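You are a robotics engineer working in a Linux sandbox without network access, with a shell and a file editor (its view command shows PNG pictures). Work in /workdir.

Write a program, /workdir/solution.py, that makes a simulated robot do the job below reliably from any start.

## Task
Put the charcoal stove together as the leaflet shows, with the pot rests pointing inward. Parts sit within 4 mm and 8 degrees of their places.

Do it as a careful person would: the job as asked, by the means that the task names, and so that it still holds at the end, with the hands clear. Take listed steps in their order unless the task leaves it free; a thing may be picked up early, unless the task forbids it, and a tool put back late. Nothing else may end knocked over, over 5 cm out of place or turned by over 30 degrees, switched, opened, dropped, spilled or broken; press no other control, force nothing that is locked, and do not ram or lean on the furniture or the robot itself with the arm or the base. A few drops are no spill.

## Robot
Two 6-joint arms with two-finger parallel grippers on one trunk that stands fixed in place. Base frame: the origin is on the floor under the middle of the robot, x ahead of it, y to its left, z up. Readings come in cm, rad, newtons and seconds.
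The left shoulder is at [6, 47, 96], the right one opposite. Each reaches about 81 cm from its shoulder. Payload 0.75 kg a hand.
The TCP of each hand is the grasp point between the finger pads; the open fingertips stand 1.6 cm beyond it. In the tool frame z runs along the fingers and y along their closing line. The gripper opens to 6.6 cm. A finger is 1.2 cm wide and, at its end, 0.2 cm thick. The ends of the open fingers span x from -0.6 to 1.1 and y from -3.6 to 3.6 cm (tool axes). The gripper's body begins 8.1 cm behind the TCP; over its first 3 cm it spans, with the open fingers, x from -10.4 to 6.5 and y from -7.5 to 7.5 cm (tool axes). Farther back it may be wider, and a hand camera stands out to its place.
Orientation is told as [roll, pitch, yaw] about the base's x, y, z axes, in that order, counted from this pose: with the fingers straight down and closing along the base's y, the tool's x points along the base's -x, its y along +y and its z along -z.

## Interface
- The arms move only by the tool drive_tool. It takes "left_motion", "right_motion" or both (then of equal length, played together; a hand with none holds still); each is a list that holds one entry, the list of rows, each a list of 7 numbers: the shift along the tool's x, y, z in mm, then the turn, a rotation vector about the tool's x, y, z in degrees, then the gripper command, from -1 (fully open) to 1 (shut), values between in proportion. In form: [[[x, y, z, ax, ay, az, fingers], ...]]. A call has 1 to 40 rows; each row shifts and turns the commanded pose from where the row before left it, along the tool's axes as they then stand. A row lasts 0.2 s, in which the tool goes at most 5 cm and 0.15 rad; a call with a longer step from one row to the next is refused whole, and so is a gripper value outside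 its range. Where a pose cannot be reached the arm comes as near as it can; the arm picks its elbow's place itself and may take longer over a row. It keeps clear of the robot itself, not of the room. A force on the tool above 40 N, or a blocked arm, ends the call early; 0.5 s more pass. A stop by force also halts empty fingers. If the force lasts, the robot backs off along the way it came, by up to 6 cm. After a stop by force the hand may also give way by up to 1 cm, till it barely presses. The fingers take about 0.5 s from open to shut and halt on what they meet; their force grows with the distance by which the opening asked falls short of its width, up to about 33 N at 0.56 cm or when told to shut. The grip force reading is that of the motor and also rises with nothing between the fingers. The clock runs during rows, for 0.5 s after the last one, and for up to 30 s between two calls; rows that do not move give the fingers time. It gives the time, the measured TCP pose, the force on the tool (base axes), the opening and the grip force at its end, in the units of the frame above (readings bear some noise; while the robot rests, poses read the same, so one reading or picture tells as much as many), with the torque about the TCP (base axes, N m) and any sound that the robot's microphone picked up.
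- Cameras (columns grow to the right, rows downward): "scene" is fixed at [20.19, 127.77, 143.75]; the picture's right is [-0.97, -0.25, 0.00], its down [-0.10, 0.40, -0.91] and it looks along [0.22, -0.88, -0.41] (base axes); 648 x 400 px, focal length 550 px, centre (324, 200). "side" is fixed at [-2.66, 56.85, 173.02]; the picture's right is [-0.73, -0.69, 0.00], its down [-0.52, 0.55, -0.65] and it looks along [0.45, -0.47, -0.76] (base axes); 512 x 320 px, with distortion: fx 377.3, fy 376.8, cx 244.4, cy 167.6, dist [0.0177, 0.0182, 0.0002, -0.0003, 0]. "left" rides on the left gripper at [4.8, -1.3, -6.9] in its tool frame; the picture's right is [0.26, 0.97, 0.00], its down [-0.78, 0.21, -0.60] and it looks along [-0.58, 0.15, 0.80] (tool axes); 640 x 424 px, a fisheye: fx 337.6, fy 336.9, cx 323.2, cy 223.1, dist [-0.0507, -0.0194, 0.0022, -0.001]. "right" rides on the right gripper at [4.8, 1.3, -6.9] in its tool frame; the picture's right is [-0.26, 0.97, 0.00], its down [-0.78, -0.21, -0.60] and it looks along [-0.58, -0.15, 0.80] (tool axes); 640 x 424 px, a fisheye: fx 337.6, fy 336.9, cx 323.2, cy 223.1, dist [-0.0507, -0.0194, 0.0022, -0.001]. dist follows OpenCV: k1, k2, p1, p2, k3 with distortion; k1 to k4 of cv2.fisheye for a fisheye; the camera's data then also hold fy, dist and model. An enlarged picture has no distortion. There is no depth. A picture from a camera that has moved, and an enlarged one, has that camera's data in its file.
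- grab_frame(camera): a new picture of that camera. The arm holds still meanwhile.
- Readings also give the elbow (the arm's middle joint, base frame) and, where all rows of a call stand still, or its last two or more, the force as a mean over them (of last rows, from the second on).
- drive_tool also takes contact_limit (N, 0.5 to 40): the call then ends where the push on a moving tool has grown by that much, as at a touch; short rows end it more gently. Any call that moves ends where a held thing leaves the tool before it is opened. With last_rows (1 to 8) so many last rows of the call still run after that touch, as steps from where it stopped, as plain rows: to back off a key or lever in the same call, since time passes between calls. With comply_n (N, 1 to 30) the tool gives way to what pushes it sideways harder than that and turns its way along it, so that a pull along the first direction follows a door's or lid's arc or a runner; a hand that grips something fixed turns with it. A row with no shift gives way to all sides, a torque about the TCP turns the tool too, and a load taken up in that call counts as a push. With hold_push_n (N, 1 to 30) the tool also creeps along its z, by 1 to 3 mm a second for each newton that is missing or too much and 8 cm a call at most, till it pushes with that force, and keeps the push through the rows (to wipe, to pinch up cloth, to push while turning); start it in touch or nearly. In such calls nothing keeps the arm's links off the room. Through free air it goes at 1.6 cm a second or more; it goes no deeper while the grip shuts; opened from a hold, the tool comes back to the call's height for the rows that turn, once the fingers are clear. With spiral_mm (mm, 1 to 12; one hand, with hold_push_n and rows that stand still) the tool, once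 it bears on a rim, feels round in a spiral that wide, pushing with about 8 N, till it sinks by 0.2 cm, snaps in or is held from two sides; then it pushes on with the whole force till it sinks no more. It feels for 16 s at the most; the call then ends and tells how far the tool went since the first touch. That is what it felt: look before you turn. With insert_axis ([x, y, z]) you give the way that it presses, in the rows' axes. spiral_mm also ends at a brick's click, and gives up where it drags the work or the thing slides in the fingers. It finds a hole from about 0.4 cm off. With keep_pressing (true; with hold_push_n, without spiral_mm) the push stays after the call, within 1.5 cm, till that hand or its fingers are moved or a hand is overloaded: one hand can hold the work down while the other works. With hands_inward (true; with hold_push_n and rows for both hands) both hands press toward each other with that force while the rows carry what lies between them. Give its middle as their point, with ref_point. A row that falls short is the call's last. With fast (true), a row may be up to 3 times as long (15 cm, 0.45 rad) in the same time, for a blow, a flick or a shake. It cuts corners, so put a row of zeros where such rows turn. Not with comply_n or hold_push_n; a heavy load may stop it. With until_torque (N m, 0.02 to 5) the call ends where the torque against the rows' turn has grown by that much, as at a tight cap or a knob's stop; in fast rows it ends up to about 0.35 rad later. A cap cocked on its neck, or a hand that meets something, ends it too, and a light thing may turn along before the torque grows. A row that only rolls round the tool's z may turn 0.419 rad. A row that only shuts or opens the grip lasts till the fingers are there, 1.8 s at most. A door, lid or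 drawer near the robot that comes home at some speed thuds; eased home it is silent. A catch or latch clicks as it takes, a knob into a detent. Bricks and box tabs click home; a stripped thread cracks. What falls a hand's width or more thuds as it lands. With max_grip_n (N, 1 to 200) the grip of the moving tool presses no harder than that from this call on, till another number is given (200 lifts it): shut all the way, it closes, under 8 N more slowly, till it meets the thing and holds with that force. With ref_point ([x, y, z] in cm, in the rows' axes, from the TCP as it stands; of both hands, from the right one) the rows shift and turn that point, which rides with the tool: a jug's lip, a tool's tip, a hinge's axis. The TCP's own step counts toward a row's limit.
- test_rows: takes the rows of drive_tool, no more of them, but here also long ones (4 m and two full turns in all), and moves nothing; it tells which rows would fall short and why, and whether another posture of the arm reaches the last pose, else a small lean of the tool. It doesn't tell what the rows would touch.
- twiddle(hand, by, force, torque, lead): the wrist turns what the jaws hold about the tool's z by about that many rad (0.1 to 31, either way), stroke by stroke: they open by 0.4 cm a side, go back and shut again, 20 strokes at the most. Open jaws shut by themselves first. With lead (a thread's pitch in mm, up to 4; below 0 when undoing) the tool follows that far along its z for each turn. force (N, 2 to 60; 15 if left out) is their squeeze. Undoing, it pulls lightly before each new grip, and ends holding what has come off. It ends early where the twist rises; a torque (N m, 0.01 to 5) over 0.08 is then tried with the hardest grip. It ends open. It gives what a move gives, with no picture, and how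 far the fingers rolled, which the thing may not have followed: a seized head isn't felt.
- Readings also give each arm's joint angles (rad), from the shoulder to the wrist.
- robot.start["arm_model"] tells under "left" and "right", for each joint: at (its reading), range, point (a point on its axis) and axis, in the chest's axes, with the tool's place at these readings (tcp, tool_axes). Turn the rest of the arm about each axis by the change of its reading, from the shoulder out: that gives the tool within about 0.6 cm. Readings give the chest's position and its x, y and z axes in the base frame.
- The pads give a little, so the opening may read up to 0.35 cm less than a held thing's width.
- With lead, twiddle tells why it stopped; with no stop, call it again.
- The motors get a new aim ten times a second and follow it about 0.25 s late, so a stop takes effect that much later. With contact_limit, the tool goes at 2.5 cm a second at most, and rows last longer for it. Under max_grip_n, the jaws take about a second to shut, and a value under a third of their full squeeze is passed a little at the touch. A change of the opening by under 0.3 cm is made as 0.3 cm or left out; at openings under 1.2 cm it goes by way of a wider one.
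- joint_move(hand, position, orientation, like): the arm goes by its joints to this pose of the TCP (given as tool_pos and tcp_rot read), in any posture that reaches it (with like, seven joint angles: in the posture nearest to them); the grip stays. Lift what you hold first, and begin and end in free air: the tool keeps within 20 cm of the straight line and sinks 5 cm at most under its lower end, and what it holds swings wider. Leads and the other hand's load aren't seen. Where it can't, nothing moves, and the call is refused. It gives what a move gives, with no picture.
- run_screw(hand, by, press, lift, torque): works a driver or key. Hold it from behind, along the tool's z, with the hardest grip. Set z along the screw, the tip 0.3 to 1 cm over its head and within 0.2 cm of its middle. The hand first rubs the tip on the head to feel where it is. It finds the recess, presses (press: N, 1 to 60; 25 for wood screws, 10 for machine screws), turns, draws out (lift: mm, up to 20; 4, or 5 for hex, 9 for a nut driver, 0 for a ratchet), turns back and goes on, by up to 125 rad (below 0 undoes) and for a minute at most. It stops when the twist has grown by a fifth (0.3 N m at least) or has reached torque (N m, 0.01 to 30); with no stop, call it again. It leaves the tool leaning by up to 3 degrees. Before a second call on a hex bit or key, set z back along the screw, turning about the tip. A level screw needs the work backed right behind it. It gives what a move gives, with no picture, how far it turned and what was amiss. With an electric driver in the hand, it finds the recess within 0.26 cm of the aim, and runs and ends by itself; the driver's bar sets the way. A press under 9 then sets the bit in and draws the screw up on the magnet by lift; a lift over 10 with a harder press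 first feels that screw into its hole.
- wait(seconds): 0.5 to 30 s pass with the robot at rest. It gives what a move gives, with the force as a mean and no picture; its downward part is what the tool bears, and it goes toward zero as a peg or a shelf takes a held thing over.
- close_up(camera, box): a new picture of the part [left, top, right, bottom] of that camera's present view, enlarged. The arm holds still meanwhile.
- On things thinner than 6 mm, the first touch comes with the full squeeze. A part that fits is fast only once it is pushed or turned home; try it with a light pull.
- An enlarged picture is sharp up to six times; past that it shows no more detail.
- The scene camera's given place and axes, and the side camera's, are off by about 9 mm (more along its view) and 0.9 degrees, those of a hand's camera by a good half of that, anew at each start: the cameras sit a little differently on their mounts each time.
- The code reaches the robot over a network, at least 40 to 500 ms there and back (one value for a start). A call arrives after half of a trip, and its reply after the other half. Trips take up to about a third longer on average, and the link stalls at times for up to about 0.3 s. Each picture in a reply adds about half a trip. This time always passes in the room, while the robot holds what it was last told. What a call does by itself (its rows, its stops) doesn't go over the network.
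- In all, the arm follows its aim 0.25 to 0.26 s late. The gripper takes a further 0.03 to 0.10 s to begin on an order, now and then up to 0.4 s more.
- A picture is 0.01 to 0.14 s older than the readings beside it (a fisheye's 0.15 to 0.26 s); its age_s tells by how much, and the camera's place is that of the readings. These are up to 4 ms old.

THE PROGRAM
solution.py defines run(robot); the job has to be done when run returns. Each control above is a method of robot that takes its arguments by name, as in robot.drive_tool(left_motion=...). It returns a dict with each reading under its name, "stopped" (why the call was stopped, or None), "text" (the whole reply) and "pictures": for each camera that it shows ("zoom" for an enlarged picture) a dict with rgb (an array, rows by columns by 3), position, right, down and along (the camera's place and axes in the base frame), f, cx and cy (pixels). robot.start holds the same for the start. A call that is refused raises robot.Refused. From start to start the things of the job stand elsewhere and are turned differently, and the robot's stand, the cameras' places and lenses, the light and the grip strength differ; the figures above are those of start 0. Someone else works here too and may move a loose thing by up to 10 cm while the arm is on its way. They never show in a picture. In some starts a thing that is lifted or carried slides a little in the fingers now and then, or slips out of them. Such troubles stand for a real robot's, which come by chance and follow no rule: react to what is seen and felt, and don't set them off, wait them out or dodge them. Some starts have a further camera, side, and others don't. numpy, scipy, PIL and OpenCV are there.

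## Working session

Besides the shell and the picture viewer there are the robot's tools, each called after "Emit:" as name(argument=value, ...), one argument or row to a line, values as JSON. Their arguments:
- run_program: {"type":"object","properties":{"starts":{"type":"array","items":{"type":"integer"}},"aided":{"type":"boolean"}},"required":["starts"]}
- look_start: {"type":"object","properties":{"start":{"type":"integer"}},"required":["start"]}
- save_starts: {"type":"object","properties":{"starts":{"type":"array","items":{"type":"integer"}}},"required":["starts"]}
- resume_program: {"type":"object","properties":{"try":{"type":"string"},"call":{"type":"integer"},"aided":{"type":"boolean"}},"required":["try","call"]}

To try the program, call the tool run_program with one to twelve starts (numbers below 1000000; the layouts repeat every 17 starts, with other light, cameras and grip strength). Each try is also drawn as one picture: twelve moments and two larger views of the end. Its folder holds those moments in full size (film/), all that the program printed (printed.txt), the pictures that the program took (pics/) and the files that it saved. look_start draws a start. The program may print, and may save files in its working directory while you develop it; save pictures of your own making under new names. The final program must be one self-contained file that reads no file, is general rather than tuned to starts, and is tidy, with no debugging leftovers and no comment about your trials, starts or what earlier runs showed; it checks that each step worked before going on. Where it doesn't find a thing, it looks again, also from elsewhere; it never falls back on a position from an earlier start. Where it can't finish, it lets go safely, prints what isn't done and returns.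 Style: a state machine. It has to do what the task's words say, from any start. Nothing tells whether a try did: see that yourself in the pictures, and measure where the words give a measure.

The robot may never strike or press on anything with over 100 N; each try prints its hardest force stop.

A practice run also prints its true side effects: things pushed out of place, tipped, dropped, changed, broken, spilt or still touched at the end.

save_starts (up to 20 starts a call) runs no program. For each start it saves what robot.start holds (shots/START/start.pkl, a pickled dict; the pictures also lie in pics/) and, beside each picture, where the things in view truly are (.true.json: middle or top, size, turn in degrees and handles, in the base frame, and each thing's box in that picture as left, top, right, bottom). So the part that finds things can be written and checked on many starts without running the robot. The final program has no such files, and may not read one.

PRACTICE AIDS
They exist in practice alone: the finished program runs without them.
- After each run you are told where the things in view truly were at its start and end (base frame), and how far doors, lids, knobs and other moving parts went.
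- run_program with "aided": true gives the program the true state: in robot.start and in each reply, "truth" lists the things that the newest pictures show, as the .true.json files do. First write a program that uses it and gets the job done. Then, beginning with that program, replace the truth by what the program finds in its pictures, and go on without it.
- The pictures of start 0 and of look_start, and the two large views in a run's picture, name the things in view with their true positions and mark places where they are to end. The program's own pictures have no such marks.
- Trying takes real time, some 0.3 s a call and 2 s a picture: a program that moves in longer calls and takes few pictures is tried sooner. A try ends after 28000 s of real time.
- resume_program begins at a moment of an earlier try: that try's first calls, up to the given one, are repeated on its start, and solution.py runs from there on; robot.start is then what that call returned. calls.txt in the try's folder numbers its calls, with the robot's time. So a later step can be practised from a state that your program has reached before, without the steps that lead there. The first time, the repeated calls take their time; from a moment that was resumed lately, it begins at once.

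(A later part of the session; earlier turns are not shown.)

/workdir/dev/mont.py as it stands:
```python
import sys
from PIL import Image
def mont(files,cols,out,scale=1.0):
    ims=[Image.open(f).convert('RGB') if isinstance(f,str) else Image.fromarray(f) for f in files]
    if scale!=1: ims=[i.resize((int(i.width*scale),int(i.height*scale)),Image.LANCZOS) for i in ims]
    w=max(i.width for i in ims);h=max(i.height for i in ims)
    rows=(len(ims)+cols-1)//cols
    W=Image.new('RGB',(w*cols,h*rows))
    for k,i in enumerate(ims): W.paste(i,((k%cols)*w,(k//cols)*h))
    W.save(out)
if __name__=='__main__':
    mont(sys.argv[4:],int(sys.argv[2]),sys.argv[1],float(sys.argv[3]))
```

```bash
cd /workdir; cat src/10_geom.py; cat dev/kin0.py
```

```text
import itertools

import cv2
import numpy as np
from scipy import ndimage
from scipy.spatial.transform import Rotation

inv, norm, rad = np.linalg.inv, np.linalg.norm, np.radians


# ---------------------------------------------------------------- poses

def pose(R=None, p=None):
    T = np.eye(4)
    if R is not None:
        T[:3, :3] = R
    if p is not None:
        T[:3, 3] = p
    return T


def shift(x=0.0, y=0.0, z=0.0):
    return pose(p=(x, y, z))


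def turn(axis, degrees):
    i, j = {"x": (1, 2), "y": (2, 0), "z": (0, 1)}[axis]
    c, s = np.cos(rad(degrees)), np.sin(rad(degrees))
    T = np.eye(4)
    T[i, i], T[i, j], T[j, i], T[j, j] = c, -s, s, c
    return T


def to_pose(step):
    """The pose of a step: a shift and a rotation vector."""
    return pose(Rotation.from_rotvec(step[3:]).as_matrix(), step[:3])


def to_step(T):
    return np.r_[T[:3, 3], Rotation.from_matrix(T[:3, :3]).as_rotvec()]


def adjoint(T):
    """Carries a small step in the frame T over to the frame that T is given in."""
    A = np.zeros((6, 6))
    A[:3, :3] = A[3:, 3:] = T[:3, :3]
    A[:3, 3:] = np.cross(T[:3, 3], T[:3, :3].T).T
    return A


def apply(T, points):
    return np.asarray(points, float) @ T[:3, :3].T + T[:3, 3]


def unit(v):
    return v / np.maximum(norm(v, axis=-1, keepdims=True), 1e-12)


def dot(a, b):
    return np.einsum("...i,...i->...", a, b)


def angle_between(A, B):
    return np.degrees(np.arccos(np.clip((np.sum(A[:3, :3] * B[:3, :3]) - 1) / 2, -1, 1)))


def yaw_of(T):
    return np.degrees(np.arctan2(T[1, 0] - T[0, 1], T[0, 0] + T[1, 1]))


def tilt_of(T):
    return np.degrees(np.arccos(np.clip(T[2, 2], -1, 1)))


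def blend(A, B, t):
    R = A[:3, :3] @ Rotation.from_rotvec(t * to_step(inv(A) @ B)[3:]).as_matrix()
    return pose(R, (1 - t) * A[:3, 3] + t * B[:3, 3])


# ---------------------------------------------------------------- shapes

class Shape:
    """A rigid body: triangles that hide things, and edges to look for in pictures.

    An edge holds its two ends and the normals of its two faces. A sharp edge
    shows from all sides, a smooth one only as an outline.
    """

    def __init__(self, triangles, edges, sharp, rounding):
        self.triangles, self.edges, self.sharp, self.rounding = triangles, edges, sharp, rounding

    def at(self, T):
        edges = self.edges @ T[:3, :3].T
        edges[:, :2] += T[:3, 3]
        return Shape(apply(T, self.triangles), edges, self.sharp, self.rounding)

    def without_edges(self, where=lambda middle: np.ones(len(middle), bool)):
        keep = ~where(self.edges[:, :2].mean(1))
        return Shape(self.triangles, self.edges[keep], self.sharp[keep], self.rounding[keep])


def union(*shapes):
    return Shape(*(np.concatenate([getattr(s, field) for s in shapes])
                   for field in ("triangles", "edges", "sharp", "rounding")))


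def loft(rings, closed=False, rounding=0.0):
    """The solid whose cross-sections are these polygons."""
    rings = np.asarray(rings, float)
    n, m = rings.shape[:2]
    corners = rings.reshape(-1, 3)
    faces = [[i * m + j, i * m + (j + 1) % m, (i + 1) % n * m + (j + 1) % m, (i + 1) % n * m + j]
             for i in range(n if closed else n - 1) for j in range(m)]
    if not closed:
        faces += [list(range(m))[::-1], list(range((n - 1) * m, n * m))]
    triangles = corners[[(f[0], f[k], f[k + 1]) for f in faces for k in range(1, len(f) - 1)]]
    outward = int(np.sign(np.linalg.det(triangles).sum()))
    spots = corners[[[f[k * len(f) // 4] for k in range(4)] for f in faces]]
    normals = outward * unit(np.cross(spots[:, 2] - spots[:, 0], spots[:, 3] - spots[:, 1]))
    sides = {}
    for face, normal in zip(faces, normals):
        for ends in zip(face, face[1:] + face[:1]):
            sides.setdefault(tuple(sorted(ends)), []).append(normal)
    edges = np.array([[corners[a], corners[b], *pair] for (a, b), pair in sides.items()])
    sharp = dot(edges[:, 2], edges[:, 3]) < 0.85
    return Shape(triangles[:, ::outward], edges, sharp, rounding * sharp)


def prism(outline, z, rounding=0.0):
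    return loft([[(x, y, level) for x, y in outline] for level in z], rounding=rounding)


def box(x, y, z, rounding=0.0):
    """Each extent is a pair of limits or one half width."""
    x, y, z = ((-e, e) if np.isscalar(e) else e for e in (x, y, z))
    return prism([(x[0], y[0]), (x[1], y[0]), (x[1], y[1]), (x[0], y[1])], z, rounding)


def lathe(profile, sweep=360, steps=48):
    """A closed (radius, z) profile swept about z, evenly to both sides of x."""
    whole = sweep == 360
    angles = rad(np.linspace(-sweep / 2, sweep / 2, steps + 1))[:steps + (not whole)]
    return loft([[(r * np.cos(a), r * np.sin(a), z) for r, z in profile] for a in angles], closed=whole)


def spindle(profile, steps=20):
    """A solid turned about z, from its (radius, z) outline."""
    angles = np.arange(steps) * 2 * np.pi / steps
    return loft([[(r * np.cos(a), r * np.sin(a), z) for a in angles] for r, z in profile])


def bent_rod(path, radius):
    """A round rod along a plane path."""
    path = np.asarray(path, float)
    legs = unit(np.diff(path, axis=0))
    along = unit(np.r_[legs[:1], legs] + np.r_[legs, legs[-1:]])
    up = unit(np.cross(legs[0], legs[1]))
    angles = np.arange(12) * np.pi / 6
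    return loft([[p + radius * (np.cos(a) * up + np.sin(a) * np.cross(up, d)) for a in angles]
                 for p, d in zip(path, along)])


def hidden(points, triangles, margin=0.12):
    """Which points lie behind any of the triangles, as seen from the origin."""
    if not len(points) or not len(triangles):
        return np.zeros(len(points), bool)
    triangles = triangles[np.linalg.det(triangles) < -1e-7]
    weights = inv(triangles).transpose(2, 1, 0).astype(np.float32)
    points = (points - margin * unit(points)).astype(np.float32)
    found = []
    for chunk in np.array_split(points, len(points) // 256 + 1):
        a, b, c = chunk @ weights
        found.append(((np.minimum(np.minimum(a, b), c) >= 0) & (a + b + c > 1)).any(1))
    return np.concatenate(found)
import pickle, numpy as np, time, os, sys
from scipy.spatial.transform import Rotation as Rot
np.set_printoptions(precision=2,suppress=True,linewidth=200)
R0=np.diag([-1.,1,-1])
def se3(R=None,p=None):
    T=np.eye(4)
    if R is not None: T[:3,:3]=R
    if p is not None: T[:3,3]=p
    return T
def Rx(a): c,s=np.cos(a),np.sin(a);return np.array([[1,0,0],[0,c,-s],[0,s,c]])
def Ry(a): c,s=np.cos(a),np.sin(a);return np.array([[c,0,s],[0,1,0],[-s,0,c]])
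def Rz(a): c,s=np.cos(a),np.sin(a);return np.array([[c,-s,0],[s,c,0],[0,0,1]])
inv=np.linalg.inv
rad=np.radians
def pose(r,h): return se3(Rot.from_euler('xyz',r[h+'_tcp_rot']).as_matrix()@R0,r[h+'_tool_pos'])
def joints(r,h): return np.delete(np.array(r[h+'_joint angles']),2)
L1,L2,L3=30.594,30.0,19.98
def fk(h,q):
    s=1 if h=='right' else -1
    R=Rz(s*q[0])@Ry(q[1]+0.1974)
    p=np.array([6,-47*s,96.])+R[:,2]*L1
    R=R@Ry(q[2]-0.1974);p=p+R[:,2]*L2
    R=R@Rz(s*q[3])@Ry(q[4]);p=p+R[:,2]*L3
    R=R@Rz(s*q[5])
    return se3(R,p)
def ik(h,T,q0=None):
    s=1 if h=='right' else -1
    w=T[:3,3]-L3*T[:3,2]-[6,-47*s,96.]
    d=np.linalg.norm(w)
    a=np.arctan2(w[1],w[0])
    e=np.arccos(np.clip((d*d-L1*L1-L2*L2)/(2*L1*L2),-1,1))
    b=np.arctan2(np.hypot(w[0],w[1]),w[2])-np.arctan2(L2*np.sin(e),L1+L2*np.cos(e))
    W=(Rz(a)@Ry(b+e)).T@T[:3,:3]
    out=[]
    for f in (1,-1):
        out.append(np.array([s*a,b-0.1974,e+0.1974,s*np.arctan2(f*W[1,2],f*W[0,2]),f*np.arccos(np.clip(W[2,2],-1,1)),s*np.arctan2(f*W[2,1],-f*W[2,0])]))
    return out[0] if q0 is None else min(out,key=lambda q:np.abs(q-q0).sum())
def tool(p,az=0,tilt=0,roll=0):
    return se3(Rz(rad(az))@Ry(-rad(tilt))@R0@Rz(rad(roll)),p)
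class Arm:
    def __init__(s,robot,h):
        s.robot,s.h=robot,h;s.r=robot.start;s.C=pose(s.r,h);s.g=-1
    @property
    def M(s): return pose(s.r,s.h)
    @property
    def q(s): return joints(s.r,s.h)
    def path(s,Ts,**kw):
        for k in range(0,len(Ts),40):
            rows=[]
            for Q in Ts[k:k+40]:
                D=inv(s.C)@Q;s.C=Q
                rows.append([float(x) for x in (*(D[:3,3]*10),*Rot.from_matrix(D[:3,:3]).as_rotvec(degrees=True),s.g)])
            s.r=s.robot.drive_tool(**{s.h+'_motion':[rows]},**kw)
            if s.r['stopped']: print('STOP',s.r['stopped']);s.C=s.M;break
        return s.r
    def go(s,T,step=2.5,hold=0,**kw):
        C=s.C
        rv=Rot.from_matrix(C[:3,:3].T@T[:3,:3]).as_rotvec()
        n=int(max(np.linalg.norm(T[:3,3]-C[:3,3])/step,np.linalg.norm(rv)/.12))+1
        return s.path([se3(C[:3,:3]@Rot.from_rotvec(rv*i/n).as_matrix(),C[:3,3]+(T[:3,3]-C[:3,3])*i/n) for i in range(1,n+1)]+[T]*hold,**kw)
    def grip(s,g,**kw):
        s.g=g;return s.path([s.C]*2,**kw)
    def rep(s,tag=''):
        print(tag,s.r['time'],s.M[:3,3],'err',s.M[:3,3]-s.C[:3,3],'dq',np.round(1000*(s.q-ik(s.h,s.C,s.q))),s.r[s.h+'_ft_force'],s.r[s.h+'_grip_width'],[k for k in s.r if not k.startswith(('left_','right_','chest')) and k not in('stopped','text','time','truth','pictures') and 'allow' not in k])
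```

```bash
cd /workdir; cat dev/mfit.py; cat dev/f_body.py dev/f_parts.py dev/f_finger.py
```

```text
"""offline: fit parametric shapes to many views"""
import sys,pickle,glob,json
exec(open('/workdir/src/10_geom.py').read())
sys.path.insert(0,'/workdir/dev')
from mont import mont
np.set_printoptions(precision=2,suppress=True,linewidth=200)
class V:
    def __init__(s,p):
        s.p=p;s.rgb=p['rgb'];s.f=np.array([p['f'],p.get('fy',p['f'])]);s.c=np.array([p['cx'],p['cy']])-.5
        s.k=p['dist'] if p.get('model')=='fisheye' else None
        s.T=pose(Rotation.from_matrix(np.c_[p['right'],p['down'],p['along']]).as_matrix(),p['position'])
        s.img=cv2.GaussianBlur(np.log(s.rgb.astype(np.float32)+20),(0,0),.7)
        s.H,s.W=s.rgb.shape[:2];s.occ=np.zeros((0,3,3))
    def project(s,P):
        if s.k is None: return P[...,:2]/np.maximum(P[...,2:],1e-3)*s.f+s.c
        r=np.maximum(norm(P[...,:2],axis=-1,keepdims=True),1e-9);t=np.arctan2(r,P[...,2:]);t=np.minimum(t,1.3);k=s.k
        return P[...,:2]/r*t*(1+k[0]*t**2+k[1]*t**4+k[2]*t**6+k[3]*t**8)*s.f+s.c
def pts(sh,idx,t,eye):
    a,b,n1,n2=sh.edges[idx].transpose(1,0,2);r=sh.rounding[idx][:,None]
    p=a+(b-a)*t[:,None];d=unit(b-a);v=eye-p
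    sil=(dot(n1,v)>0)!=(dot(n2,v)>0)
    m=unit(np.cross(d,v));m*=np.where(dot(m,n1+n2)<0,-1,1)[:,None]
    return p-r*(n1+n2)/np.maximum(1+dot(n1,n2),.3)[:,None]+r*np.where(sil[:,None],m,unit(n1+n2)),d,sil,p
def sample(sh,v,T,step=5):
    eye=inv(T)[:3,3];a,b,n1,n2=sh.edges.transpose(1,0,2)
    f1,f2=dot(n1,eye-a)>0,dot(n2,eye-a)>0
    e=np.where((f1!=f2)|(sh.sharp&f1&f2))[0]
    L=norm(v.project(apply(T,a[e]))-v.project(apply(T,b[e])),axis=1)
    n=np.clip(np.round(L/step+.2),0,200).astype(int);idx=np.repeat(e,n);t=np.concatenate([(np.arange(k)+.5)/max(k,1) for k in n])
    p,d,sil,p0=pts(sh,idx,t,eye);P=apply(T,p0);uv=v.project(P)
    ok=(P[:,2]>1)&(uv>3).all(1)&(uv<[v.W-4,v.H-4]).all(1)
    if v.k is not None: ok&=norm(uv-v.c,axis=1)<315
    idx,t,P=idx[ok],t[ok],P[ok]
    ok=~hidden(P,np.r_[apply(T,sh.triangles),v.occ],.08)
    return idx[ok],t[ok]
def measure(sh,v,T,idx,t,L):
    p,d,sil,_=pts(sh,idx,t,inv(T)[:3,3]);uv=v.project(apply(T,p));tg=unit(v.project(apply(T,p+.01*d))-uv);n=tg[:,::-1]*[1,-1]
    s=np.arange(-L-1,L+1.01,.5)
    pr=0
    for o in(-2,-1,0,1,2):
        g=(uv[:,None]+n[:,None]*s[None,:,None]+tg[:,None]*o).astype(np.float32)
        pr=pr+cv2.remap(v.img,g[...,0],g[...,1],cv2.INTER_CUBIC,borderMode=cv2.BORDER_REPLICATE)/5
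    G=norm(pr[:,2:]-pr[:,:-2],axis=2);s=s[1:-1]
    l,c,r=G[:,:-2],G[:,1:-1],G[:,2:]
    pk=(c>l)&(c>=r)&(c>.02)
    off=s[1:-1]+.5*np.clip(.5*(l-r)/np.minimum(l-2*c+r,-1e-9),-.5,.5)
    w=np.where(pk,c*c/(c*c+.05**2),0)
    k=np.argsort(-w,1)[:,:5]
    return p,uv,n,np.take_along_axis(off,k,1),np.take_along_axis(w,k,1),sil
def jac(v,T,p,uv,n):
    return np.stack([dot(v.project(apply(T@to_pose(e*1e-4),p))-uv,n)/1e-4 for e in np.eye(6)],1)
def em(r,off,w,sg):
    q=w*np.exp(-.5*((off-r[:,None])/sg)**2);W=q.sum(1)
    return (q*off).sum(1)/np.maximum(W,1e-9),W/(W+.25)
def refine(sh,v,T,Ls=(20,10,5,3),sd=(2,2,2,.1,.1,.1),search=0):
    Pi=np.diag(1/np.array(sd)**2);T0=T
    if search:
        idx,t=sample(sh,v,T,8);p,d,sil,_=pts(sh,idx,t,inv(T)[:3,3]);uv=v.project(apply(T,p));tg=unit(v.project(apply(T,p+.01*d))-uv)
        im=cv2.GaussianBlur(v.img,(0,0),1);gx,gy=cv2.Sobel(im,-1,1,0)/8,cv2.Sobel(im,-1,0,1)/8
        b=np.round(np.arctan2(tg[:,1],tg[:,0])/np.pi*8).astype(int)%8;acc=np.zeros((2*search+1,)*2)
        for k in range(8):
            c,s=np.cos(k*np.pi/8),np.sin(k*np.pi/8)
            E=np.clip(norm(-s*gx+c*gy,axis=2)-1.5*norm(c*gx+s*gy,axis=2),0,.12);E=np.pad(cv2.GaussianBlur(cv2.dilate(E,np.ones((5,5))),(0,0),2),search+2)
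            for u,w in np.round(uv[b==k]).astype(int).clip(0,[v.W,v.H]): acc+=E[w+2:w+2*search+3,u+2:u+2*search+3]
        dy,dx=np.array(np.unravel_index(acc.argmax(),acc.shape))-search
        z=apply(T,p)[:,2].mean();T=T0=shift(dx*z/v.f[0],dy*z/v.f[0])@T
    for L in Ls:
        idx,t=sample(sh,v,T)
        if len(idx)<10: return T,0
        p,uv,n,off,w,sil=measure(sh,v,T,idx,t,L);J=jac(v,T,p,uv,n);x=np.zeros(6);x0=to_step(inv(T)@T0)
        for sg in np.geomspace(L/2,max(L/5,.8),8):
            y,W=em(J@x,off,w,sg);W=W/sg**2/5
            x=np.linalg.solve(J.T@(J*W[:,None])+Pi,J.T@(W*y)+Pi@x0)
        T=T@to_pose(x)
    return T,(w*np.exp(-.5*((off-(J@x)[:,None])/1.2)**2)).max(1).mean()
def draw(sh,v,T,im=None,sc=1,col=(0,255,0)):
    if im is None: im=cv2.resize((255*(v.rgb/255)**.65).astype(np.uint8),None,fx=sc,fy=sc,interpolation=cv2.INTER_CUBIC)
    idx,t=sample(sh,v,T,4/sc)
    for u,w in np.round((v.project(apply(T,pts(sh,idx,t,inv(T)[:3,3])[0]))+.5)*sc-.5).astype(int):
        if 0<=w<im.shape[0] and 0<=u<im.shape[1]: im[w,u]=col
    return im
def bundle(make,par,views,Ts,fixed=(),Ls=(8,6,4,3,3),sds=None,psd=.3,T0s=None,grp=None):
    grp=grp or list(range(len(views)))
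    keys=[k for k in par if k not in fixed];p0=dict(par);T0s=T0s or list(Ts)
    for L in Ls:
        sh=make(**par);shs=[make(**{**par,k:par[k]+1e-3}) for k in keys];D=[]
        for i,(v,T) in enumerate(zip(views,Ts)):
            f=getattr(v,'wrap',lambda s:s);s0=f(sh)
            idx,t=sample(s0,v,T);p,uv,n,off,w,sil=measure(s0,v,T,idx,t,L);eye=inv(T)[:3,3]
            K=np.stack([dot(v.project(apply(T,pts(f(s),idx,t,eye)[0]))-uv,n)/1e-3 for s in shs],1).clip(-3000,3000)
            D.append((np.c_[K,jac(v,T,p,uv,n)],off,w))
        m=len(keys);x=np.zeros(m+6*len(views))
        for sg in np.geomspace(L/2,max(L/4,.7),6):
            H=np.zeros((len(x),)*2);g=np.zeros(len(x));H[:m,:m]=np.eye(m)/psd**2;g[:m]=[(p0[k]-par[k])/psd**2 for k in keys];sc=[]
            for i,(J,off,w) in enumerate(D):
                ii=np.r_[:m,m+6*grp[i]:m+6*grp[i]+6];y,W=em(J@x[ii],off,w,sg);sc.append(W.mean());W=W/sg**2/5
                H[np.ix_(ii,ii)]+=J.T@(J*W[:,None]);g[ii]+=J.T@(W*y)
                Pi=1/grp.count(grp[i])/np.array(sds[i] if sds else(2,2,2,.1,.1,.1))**2;H[ii[m:],ii[m:]]+=Pi;g[ii[m:]]+=Pi*to_step(inv(Ts[i])@T0s[i])
            H+=np.eye(len(x))*1e-9;x=np.linalg.solve(H,g)
        for k,dx in zip(keys,x): par[k]+=dx
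        Ts=[T@to_pose(x[m+6*grp[i]:m+6*grp[i]+6]) for i,T in enumerate(Ts)]
    print(np.array(sc));sd=np.sqrt(np.diag(inv(H)))
    print(', '.join(f'{k}={par[k]:.3f}'+('?' if s>.03 else '') for k,s in zip(keys,sd)))
    return par,Ts
from mfit import *
def body(Ro=10.42,zo=14.48,Ri=10.14,zr=14.6,Rw=8.04,zw=8.6,Rl=7.76,zl=8.6,Rs=6.0,zs=8.1,Rh=5.0,Rb=10.4,zb=2.15,zb0=1.85,Rk=10.25,my=4.42,mz=6.05,mx=-12.3,fx=-13.1,ry=5.15,rz=6.05,sx0=-12.8,sy=4.85,ly=4.2,bx=-12.05,s0=10.45,s1=12.1,sw=.84,sz=14.58,sz0=11.26,st=.08,si=.24,sd=.3,rt=.19,rb=6.9,rr=8.9,rz1=13.9,rz2=14.6,rr2=9.9,hx=2.8,hz=11.42,hy=13.65,hz0=12.45,hr=.33,hc=.9,fr=8.1,rz3=6.05,Rs2=5.98,hx0=2.9,sc=11.3,wy=4.15,mz0=5.8):
    shell=lathe([(Rb,zb0),(Rb,zb),(Rk,zb),(Rw,zw),(Ro,zo),(Ri,zr),(Rl,zl),(Rs,zl),(Rs2,zs),(Rh,zs),(Rh,zb0)])
    shell=shell.without_edges(lambda m:((np.hypot(m[:,0],m[:,1])<5.5)&(m[:,2]<7))|((m[:,0]<0)&(abs(m[:,1])<5)&(m[:,2]<7)))
    P=[shell,box((mx,-8),my,(mz0,mz),.04),box((fx,-8),ry,(zb0,zb),.04)]
    for s in(1,-1):
        P+=[box((mx,-8),(s*wy,s*my),(zb,mz0)).without_edges(),box((fx,sx0),(s*ly,s*ry),(zb,rz),.06),box((sx0,mx),(s*sy,s*ry),(zb,rz3),.06),box((mx,bx),(s*ly,s*ry),(zb,mz),.06)]
        k=(hz0-hz)/(hy-9.3)*hc
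        P+=[bent_rod([(-hx0,s*9.3,hz0),(-hx,s*(hy-hc),hz+k),(-hx+.3*hc,s*(hy-.3*hc),hz+.3*k),(-hx+hc,s*hy,hz),(hx-hc,s*hy,hz),(hx-.3*hc,s*(hy-.3*hc),hz+.3*k),(hx,s*(hy-hc),hz+k),(hx0,s*9.3,hz0)],hr)]
        P[-1].sharp[:]=False
    s0,s1=sc-sw,sc+sw
    rect=lambda i,z:[(s0+i,-sw+i,z),(s1-i,-sw+i,z),(s1-i,sw-i,z),(s0+i,sw-i,z)]
    so=loft([rect(0,sz0),rect(0,sz),rect(st,sz),rect(si,sz-sd)])
    rib=loft([[(rb,y,zl),(rr,y,rz1),(rr2,y,rz2),(Rl+.05,y,zl)] for y in(-rt,rt)])
    foot=spindle([(.7,0),(.7,zb0)],12).at(shift(fr))
    for a in(0,120,240): P+=[x.at(turn('z',a)) for x in(so,rib,foot)]
    return union(*P)
import inspect
def defaults(f): return {k:p.default for k,p in inspect.signature(f).parameters.items()}

if __name__=='__main__':
    par=defaults(body);sh=body()
    _,ps,Ts=pickle.load(open('/workdir/dev/body1.pkl','rb'));views=[V(p) for p in ps];names=['f']*len(ps)
    sds=[(.5,.5,.5,.01,.01,.01)]*len(ps)
    Ts=[refine(sh,v,T,Ls=(4,3),sd=sds[0])[0] for v,T in zip(views,Ts)]
    for s in(3,6):
        out,c0=pickle.load(open(f'/workdir/runs/007_start{s}/data.pkl','rb'));W=shift(c0[0]+.5,c0[1],74);E=np.eye(4)
        for n,c,z,P,_,_ in out:
            if n=='body': continue
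            v=V(z)
            if 'z' not in n:
                rng=np.random.default_rng(0)
                T,sc=max((refine(sh,v,to_pose(rng.normal(size=6)*[.3,.3,.3,.03,.03,.02]*(k>0))@E@inv(v.T)@W,Ls=(20,10,5,3)) for k in range(8 if n=='v0' else 3)),key=lambda x:x[1])
                E=T@inv(W)@v.T;e=to_step(inv(E));print(s,n,round(sc,2),e[:3],np.degrees(e[3:]));Tz=T
            else: Tz,sc=refine(sh,v,T,Ls=(8,5),sd=(.05,.05,.05,.002,.002,.002))
            views.append(v);Ts.append(Tz);names.append((s,n));sds.append((.03,.03,.03,.002,.002,.002) if 'z' in n else (1,1,1,.1,.1,.1))
    par,Ts=bundle(body,par,views,Ts,fixed=('zr','fx','s1'),sds=sds,Ls=(4,4,4,4,3,3),psd=.05)
    pickle.dump((par,[v.p for v in views],Ts,names,sds),open('/workdir/dev/body2.pkl','wb'))
    mont([draw(body(**par),v,T) for v,T,n in zip(views,Ts,names) if n in [(3,k) for k in('v1z0','v3z1','v5z0','v5z1','v7z0','v2z1')]],3,'/workdir/pics/a.png')
from f_body import *
def lining(ri=6.2,ro=7.55,Ri=8.9,Ro=10.2,h=7.6,hi=7.6,sw=1.14): return lathe([(ri,0),(ro,0),(Ro,h),(Ri,hi)],sw*100,16)
def grate(R=5.8,r=5.0,h=.6,pitch=1.8,bw=.35,lx=.5,ly=1.5,H=2.4,hb=.6):
    P=[lathe([(r,0),(R,0),(R,h),(r,h)],steps=32),box(lx,ly,(hb,H),.1)]
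    for k in range(-2,3): P.append(box((k*pitch-bw,k*pitch+bw),np.sqrt(5.3**2-(k*1.8)**2),(0,hb),.04).without_edges(lambda m:abs(m[:,1])>1))
    return union(*P)
def pan(w=3.85,x0=-6.8,x1=6.8,h=2.4,t=.2,cx=.7,cy=.6,k0=-10.4,k1=-8.4,kr=1.1,kz=1.25,sr=.4,kc=.2,fz=.2):
    o=lambda i,z:[(x0+i,-w+i,z),(x1-cx-.4*i,-w+i,z),(x1-i,-w+cy+.4*i,z),(x1-i,w-cy-.4*i,z),(x1-cx-.4*i,w-i,z),(x0+i,w-i,z)]
    return union(loft([o(0,0),o(0,h),o(t,h),o(t,fz)]),spindle([(kr-kc,k0),(kr,k0+kc),(kr,k1-kc),(kr-kc,k1),(sr,k1),(sr,x0)]).at(shift(z=kz)@turn('y',90)))
def shutter(w=4.7,t=.13,h=5.7,kx=.7,ky=1.1,k0=5.6,H=7.4,nw=.6,nh=2.2):
    return union(box(t,w,(nh,h),.03).without_edges(lambda m:m[:,2]<3),box(t,(nw,w),(0,nh),.03).without_edges(lambda m:m[:,2]>1.6),box(t,(-w,-nw),(0,nh),.03).without_edges(lambda m:m[:,2]>1.6),box(kx,ky,(k0,H),.2))
def rest(p=.5,x0=-5.55,x1=.55,w=.6,z0=5.2,H=6.4,py=.5): return union(box(p,py,(0,z0),.08),box((x0,x1),w,(z0,H),.1))
def sstand(bx=2.2,by=6.2,bz=1.2,g=.2,x1=1.2,y1=4.,z1=3.): return union(box(bx,by,(0,bz),.05),box((g,x1),y1,(bz,z1),.05),box((-x1,-g),y1,(bz,z1),.05))
def rstand(bx=2.2,by=10,bz=1.2,x1=1.2,y1=8,z1=4.2): return union(box(bx,by,(0,bz),.05),box(x1,y1,(bz,z1),.05))
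def shutter_all(**k): return union(shutter(**{a:b for a,b in k.items() if a[0]!='_'}).at(shift(z=1.2)),sstand(**{a[1:]:b for a,b in k.items() if a[0]=='_'}))
def rest_all(lean=.03,dx=0,**k): return union(*[rest(**{a:b for a,b in k.items() if a[0]!='_'}).at(shift(dx,y,1.2)@turn('y',-100*lean)) for y in(-6,0,6)],rstand(**{a[1:]:b for a,b in k.items() if a[0]=='_'}))
us=lambda f:{'_'+k:v for k,v in defaults(f).items()}
CFG={'lining':(lining,defaults(lining),lambda t:turn('z',t['yaw'])@shift(-6.8),('hi',)),
'grate':(grate,defaults(grate),lambda t:turn('z',t['yaw']+90),('H','R')),
'pan':(pan,defaults(pan),lambda t:turn('z',t['yaw']+90),('h','k0','x1','t')),
'shutter':(shutter_all,{**defaults(shutter),**us(sstand)},lambda t:np.eye(4),('w','H','kx','t')),
'rest':(rest_all,{**defaults(rest),**us(rstand),'lean':.03,'dx':0},lambda t:shift(2.6),('H','w'))}
if __name__=='__main__':
  ims=[]
  for name in sys.argv[1:]:
    make,par,off,fixed=CFG[name];sh=make(**par);L=[]
    for s in(0,1,3,4,7,9,15):
        out,TT=pickle.load(open(f'/workdir/runs/006_start{s}/data.pkl','rb'))
        for n,c,z,P,_,_ in out:
            if n.startswith(name):
                t=TT[tuple(P)]
                if name=='rest' and P[1]%5: continue
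                v=V(z);T=inv(v.T)@shift(P[0],P[1],74)@off(t)
                T,sc=refine(sh,v,T,Ls=(8,5),sd=(1,1,1,.01,.01,.01),search=90);L.append((sc,v,T))
    L.sort(key=lambda x:-x[0]);print(name,np.array([l[0] for l in L]));L=L[:len(L)*3//4]
    views=[l[1] for l in L]
    par,Ts=bundle(make,par,views,[l[2] for l in L],fixed=fixed,sds=[(.7,.7,.7,.01,.01,.01)]*len(views),Ls=(6,6,5,4,4,3,3))
    ims+=[draw(make(**par),v,T) for v,T in zip(views,Ts)][:3]
  mont(ims,3,'/workdir/pics/b.png')
from f_body import *
import kin0
def finger(a0=-.45,b0=.6,t0=.15,i0=0,z0=1.6,a1=-1.3,b1=1.6,t1=1.25,a2=-2.2,b2=2.7,t2=2.1,i2=0.05,kx=3.1,kz=-5.9,kr=.8,kt=2.1):
    ring=lambda a,b,i,t,z:[(a,i,z),(b,i,z),(b,t,z),(a,t,z)]
    return union(loft([ring(a0,b0,i0,t0,z0),ring(a1,b1,(i0+i2)/2,t1,-1.6),ring(a2,b2,i2,t2,-4.8)]).without_edges(lambda m:m[:,2]<-4.5),spindle([(kr,i2),(kr,kt)],16).at(shift(kx,0,kz)@turn('x',-90)))
def both(w):
    def f(s):
        m=s.at(np.diag([1,-1,1,1.]));m.triangles=m.triangles[:,::-1]
        return union(s.at(shift(y=w/2)),m.at(shift(y=-w/2)))
    return f
if __name__=='__main__':
    par=defaults(finger);views=[];Ts=[];T0=[];grp=[];g=0
    out=pickle.load(open('/workdir/runs/008_start4/data.pkl','rb'));N={}
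    for s in range(17):
        st=pickle.load(open(f'/workdir/shots/{s}/start.pkl','rb'))
        for h in('right','left'):
            v=V(st['pictures'][h]);v.wrap=both(st[h+'_grip_width']);T=inv(v.T)@kin0.pose(st,h);N.setdefault(h,[]).append(to_step(inv(T)))
            T1,sc=refine(v.wrap(finger()),v,T,Ls=(30,20,10),sd=(.3,.3,.3,.008,.008,.008))
            views.append(v);Ts.append(T1);T0.append(T);grp.append(g)
            if s==4:
                for n,c,z,w,_,_ in out:
                    if n.startswith('finger') and c==h:
                        v=V(z);v.wrap=both(w);views.append(v);Ts.append(T1);T0.append(T);grp.append(g)
            g+=1
    for h in N: print(h,np.round(np.mean(N[h],0),4).tolist(),np.std(N[h],0))
    par,Ts=bundle(finger,par,views,Ts,fixed=('z0',),sds=[(.3,.3,.3,.008,.008,.008)]*len(views),Ls=(20,16,12,10,8,6,5,4,3,3),psd=.5,T0s=T0,grp=grp)
    E=np.array([to_step(a@inv(b)) for a,b in zip(T0,Ts)])[np.unique(grp,return_index=True)[1]];E[:,3:]*=57.3;print(E.mean(0),E.std(0),abs(E).max(0))
    mont([draw(views[i].wrap(finger(**par)),views[i],Ts[i]) for i in(0,9,15,14,16,27)],3,'/workdir/pics/a.png',.8)
    import f_parts as F
    def lining(ri=5.7,ro=7.57,Ri=8.55,hi=7.3,Rm=9.4,h=7.6,Ro=10.26,ho=7.3,sw=1.135,ins=0.0):
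        prof=[(ri,0),(ro,0),(Ro,ho),(Rm,h),(Ri,hi)]
        return loft([[(r*np.cos(a*(rad(sw*50)-ins/r)),r*np.sin(a*(rad(sw*50)-ins/r)),z) for r,z in prof] for a in np.linspace(-1,1,17)])
    L=[];par=defaults(lining);sh=lining()
    for s in(0,1,3,4,7,9,15):
        out,TT=pickle.load(open(f'/workdir/runs/006_start{s}/data.pkl','rb'))
        for n,c,z,P,_,_ in out:
            if n.startswith('lining'):
                v=V(z);T,sc=refine(sh,v,inv(v.T)@shift(P[0],P[1],74)@turn('z',TT[tuple(P)]['yaw'])@shift(-6.8),Ls=(8,5),sd=(1,1,1,.01,.01,.01),search=90);L.append((sc,v,T))
    L.sort(key=lambda x:-x[0]);L=L[:32];views=[l[1] for l in L]
    par,Ts=bundle(lining,par,views,[l[2] for l in L],fixed=(),sds=[(.7,.7,.7,.01,.01,.01)]*len(views),Ls=(6,5,4,4,3,3,2))
    mont([draw(lining(**par),v,T,sc=1.5) for v,T in zip(views,Ts)][:4],2,'/workdir/pics/b.png',.8)
```

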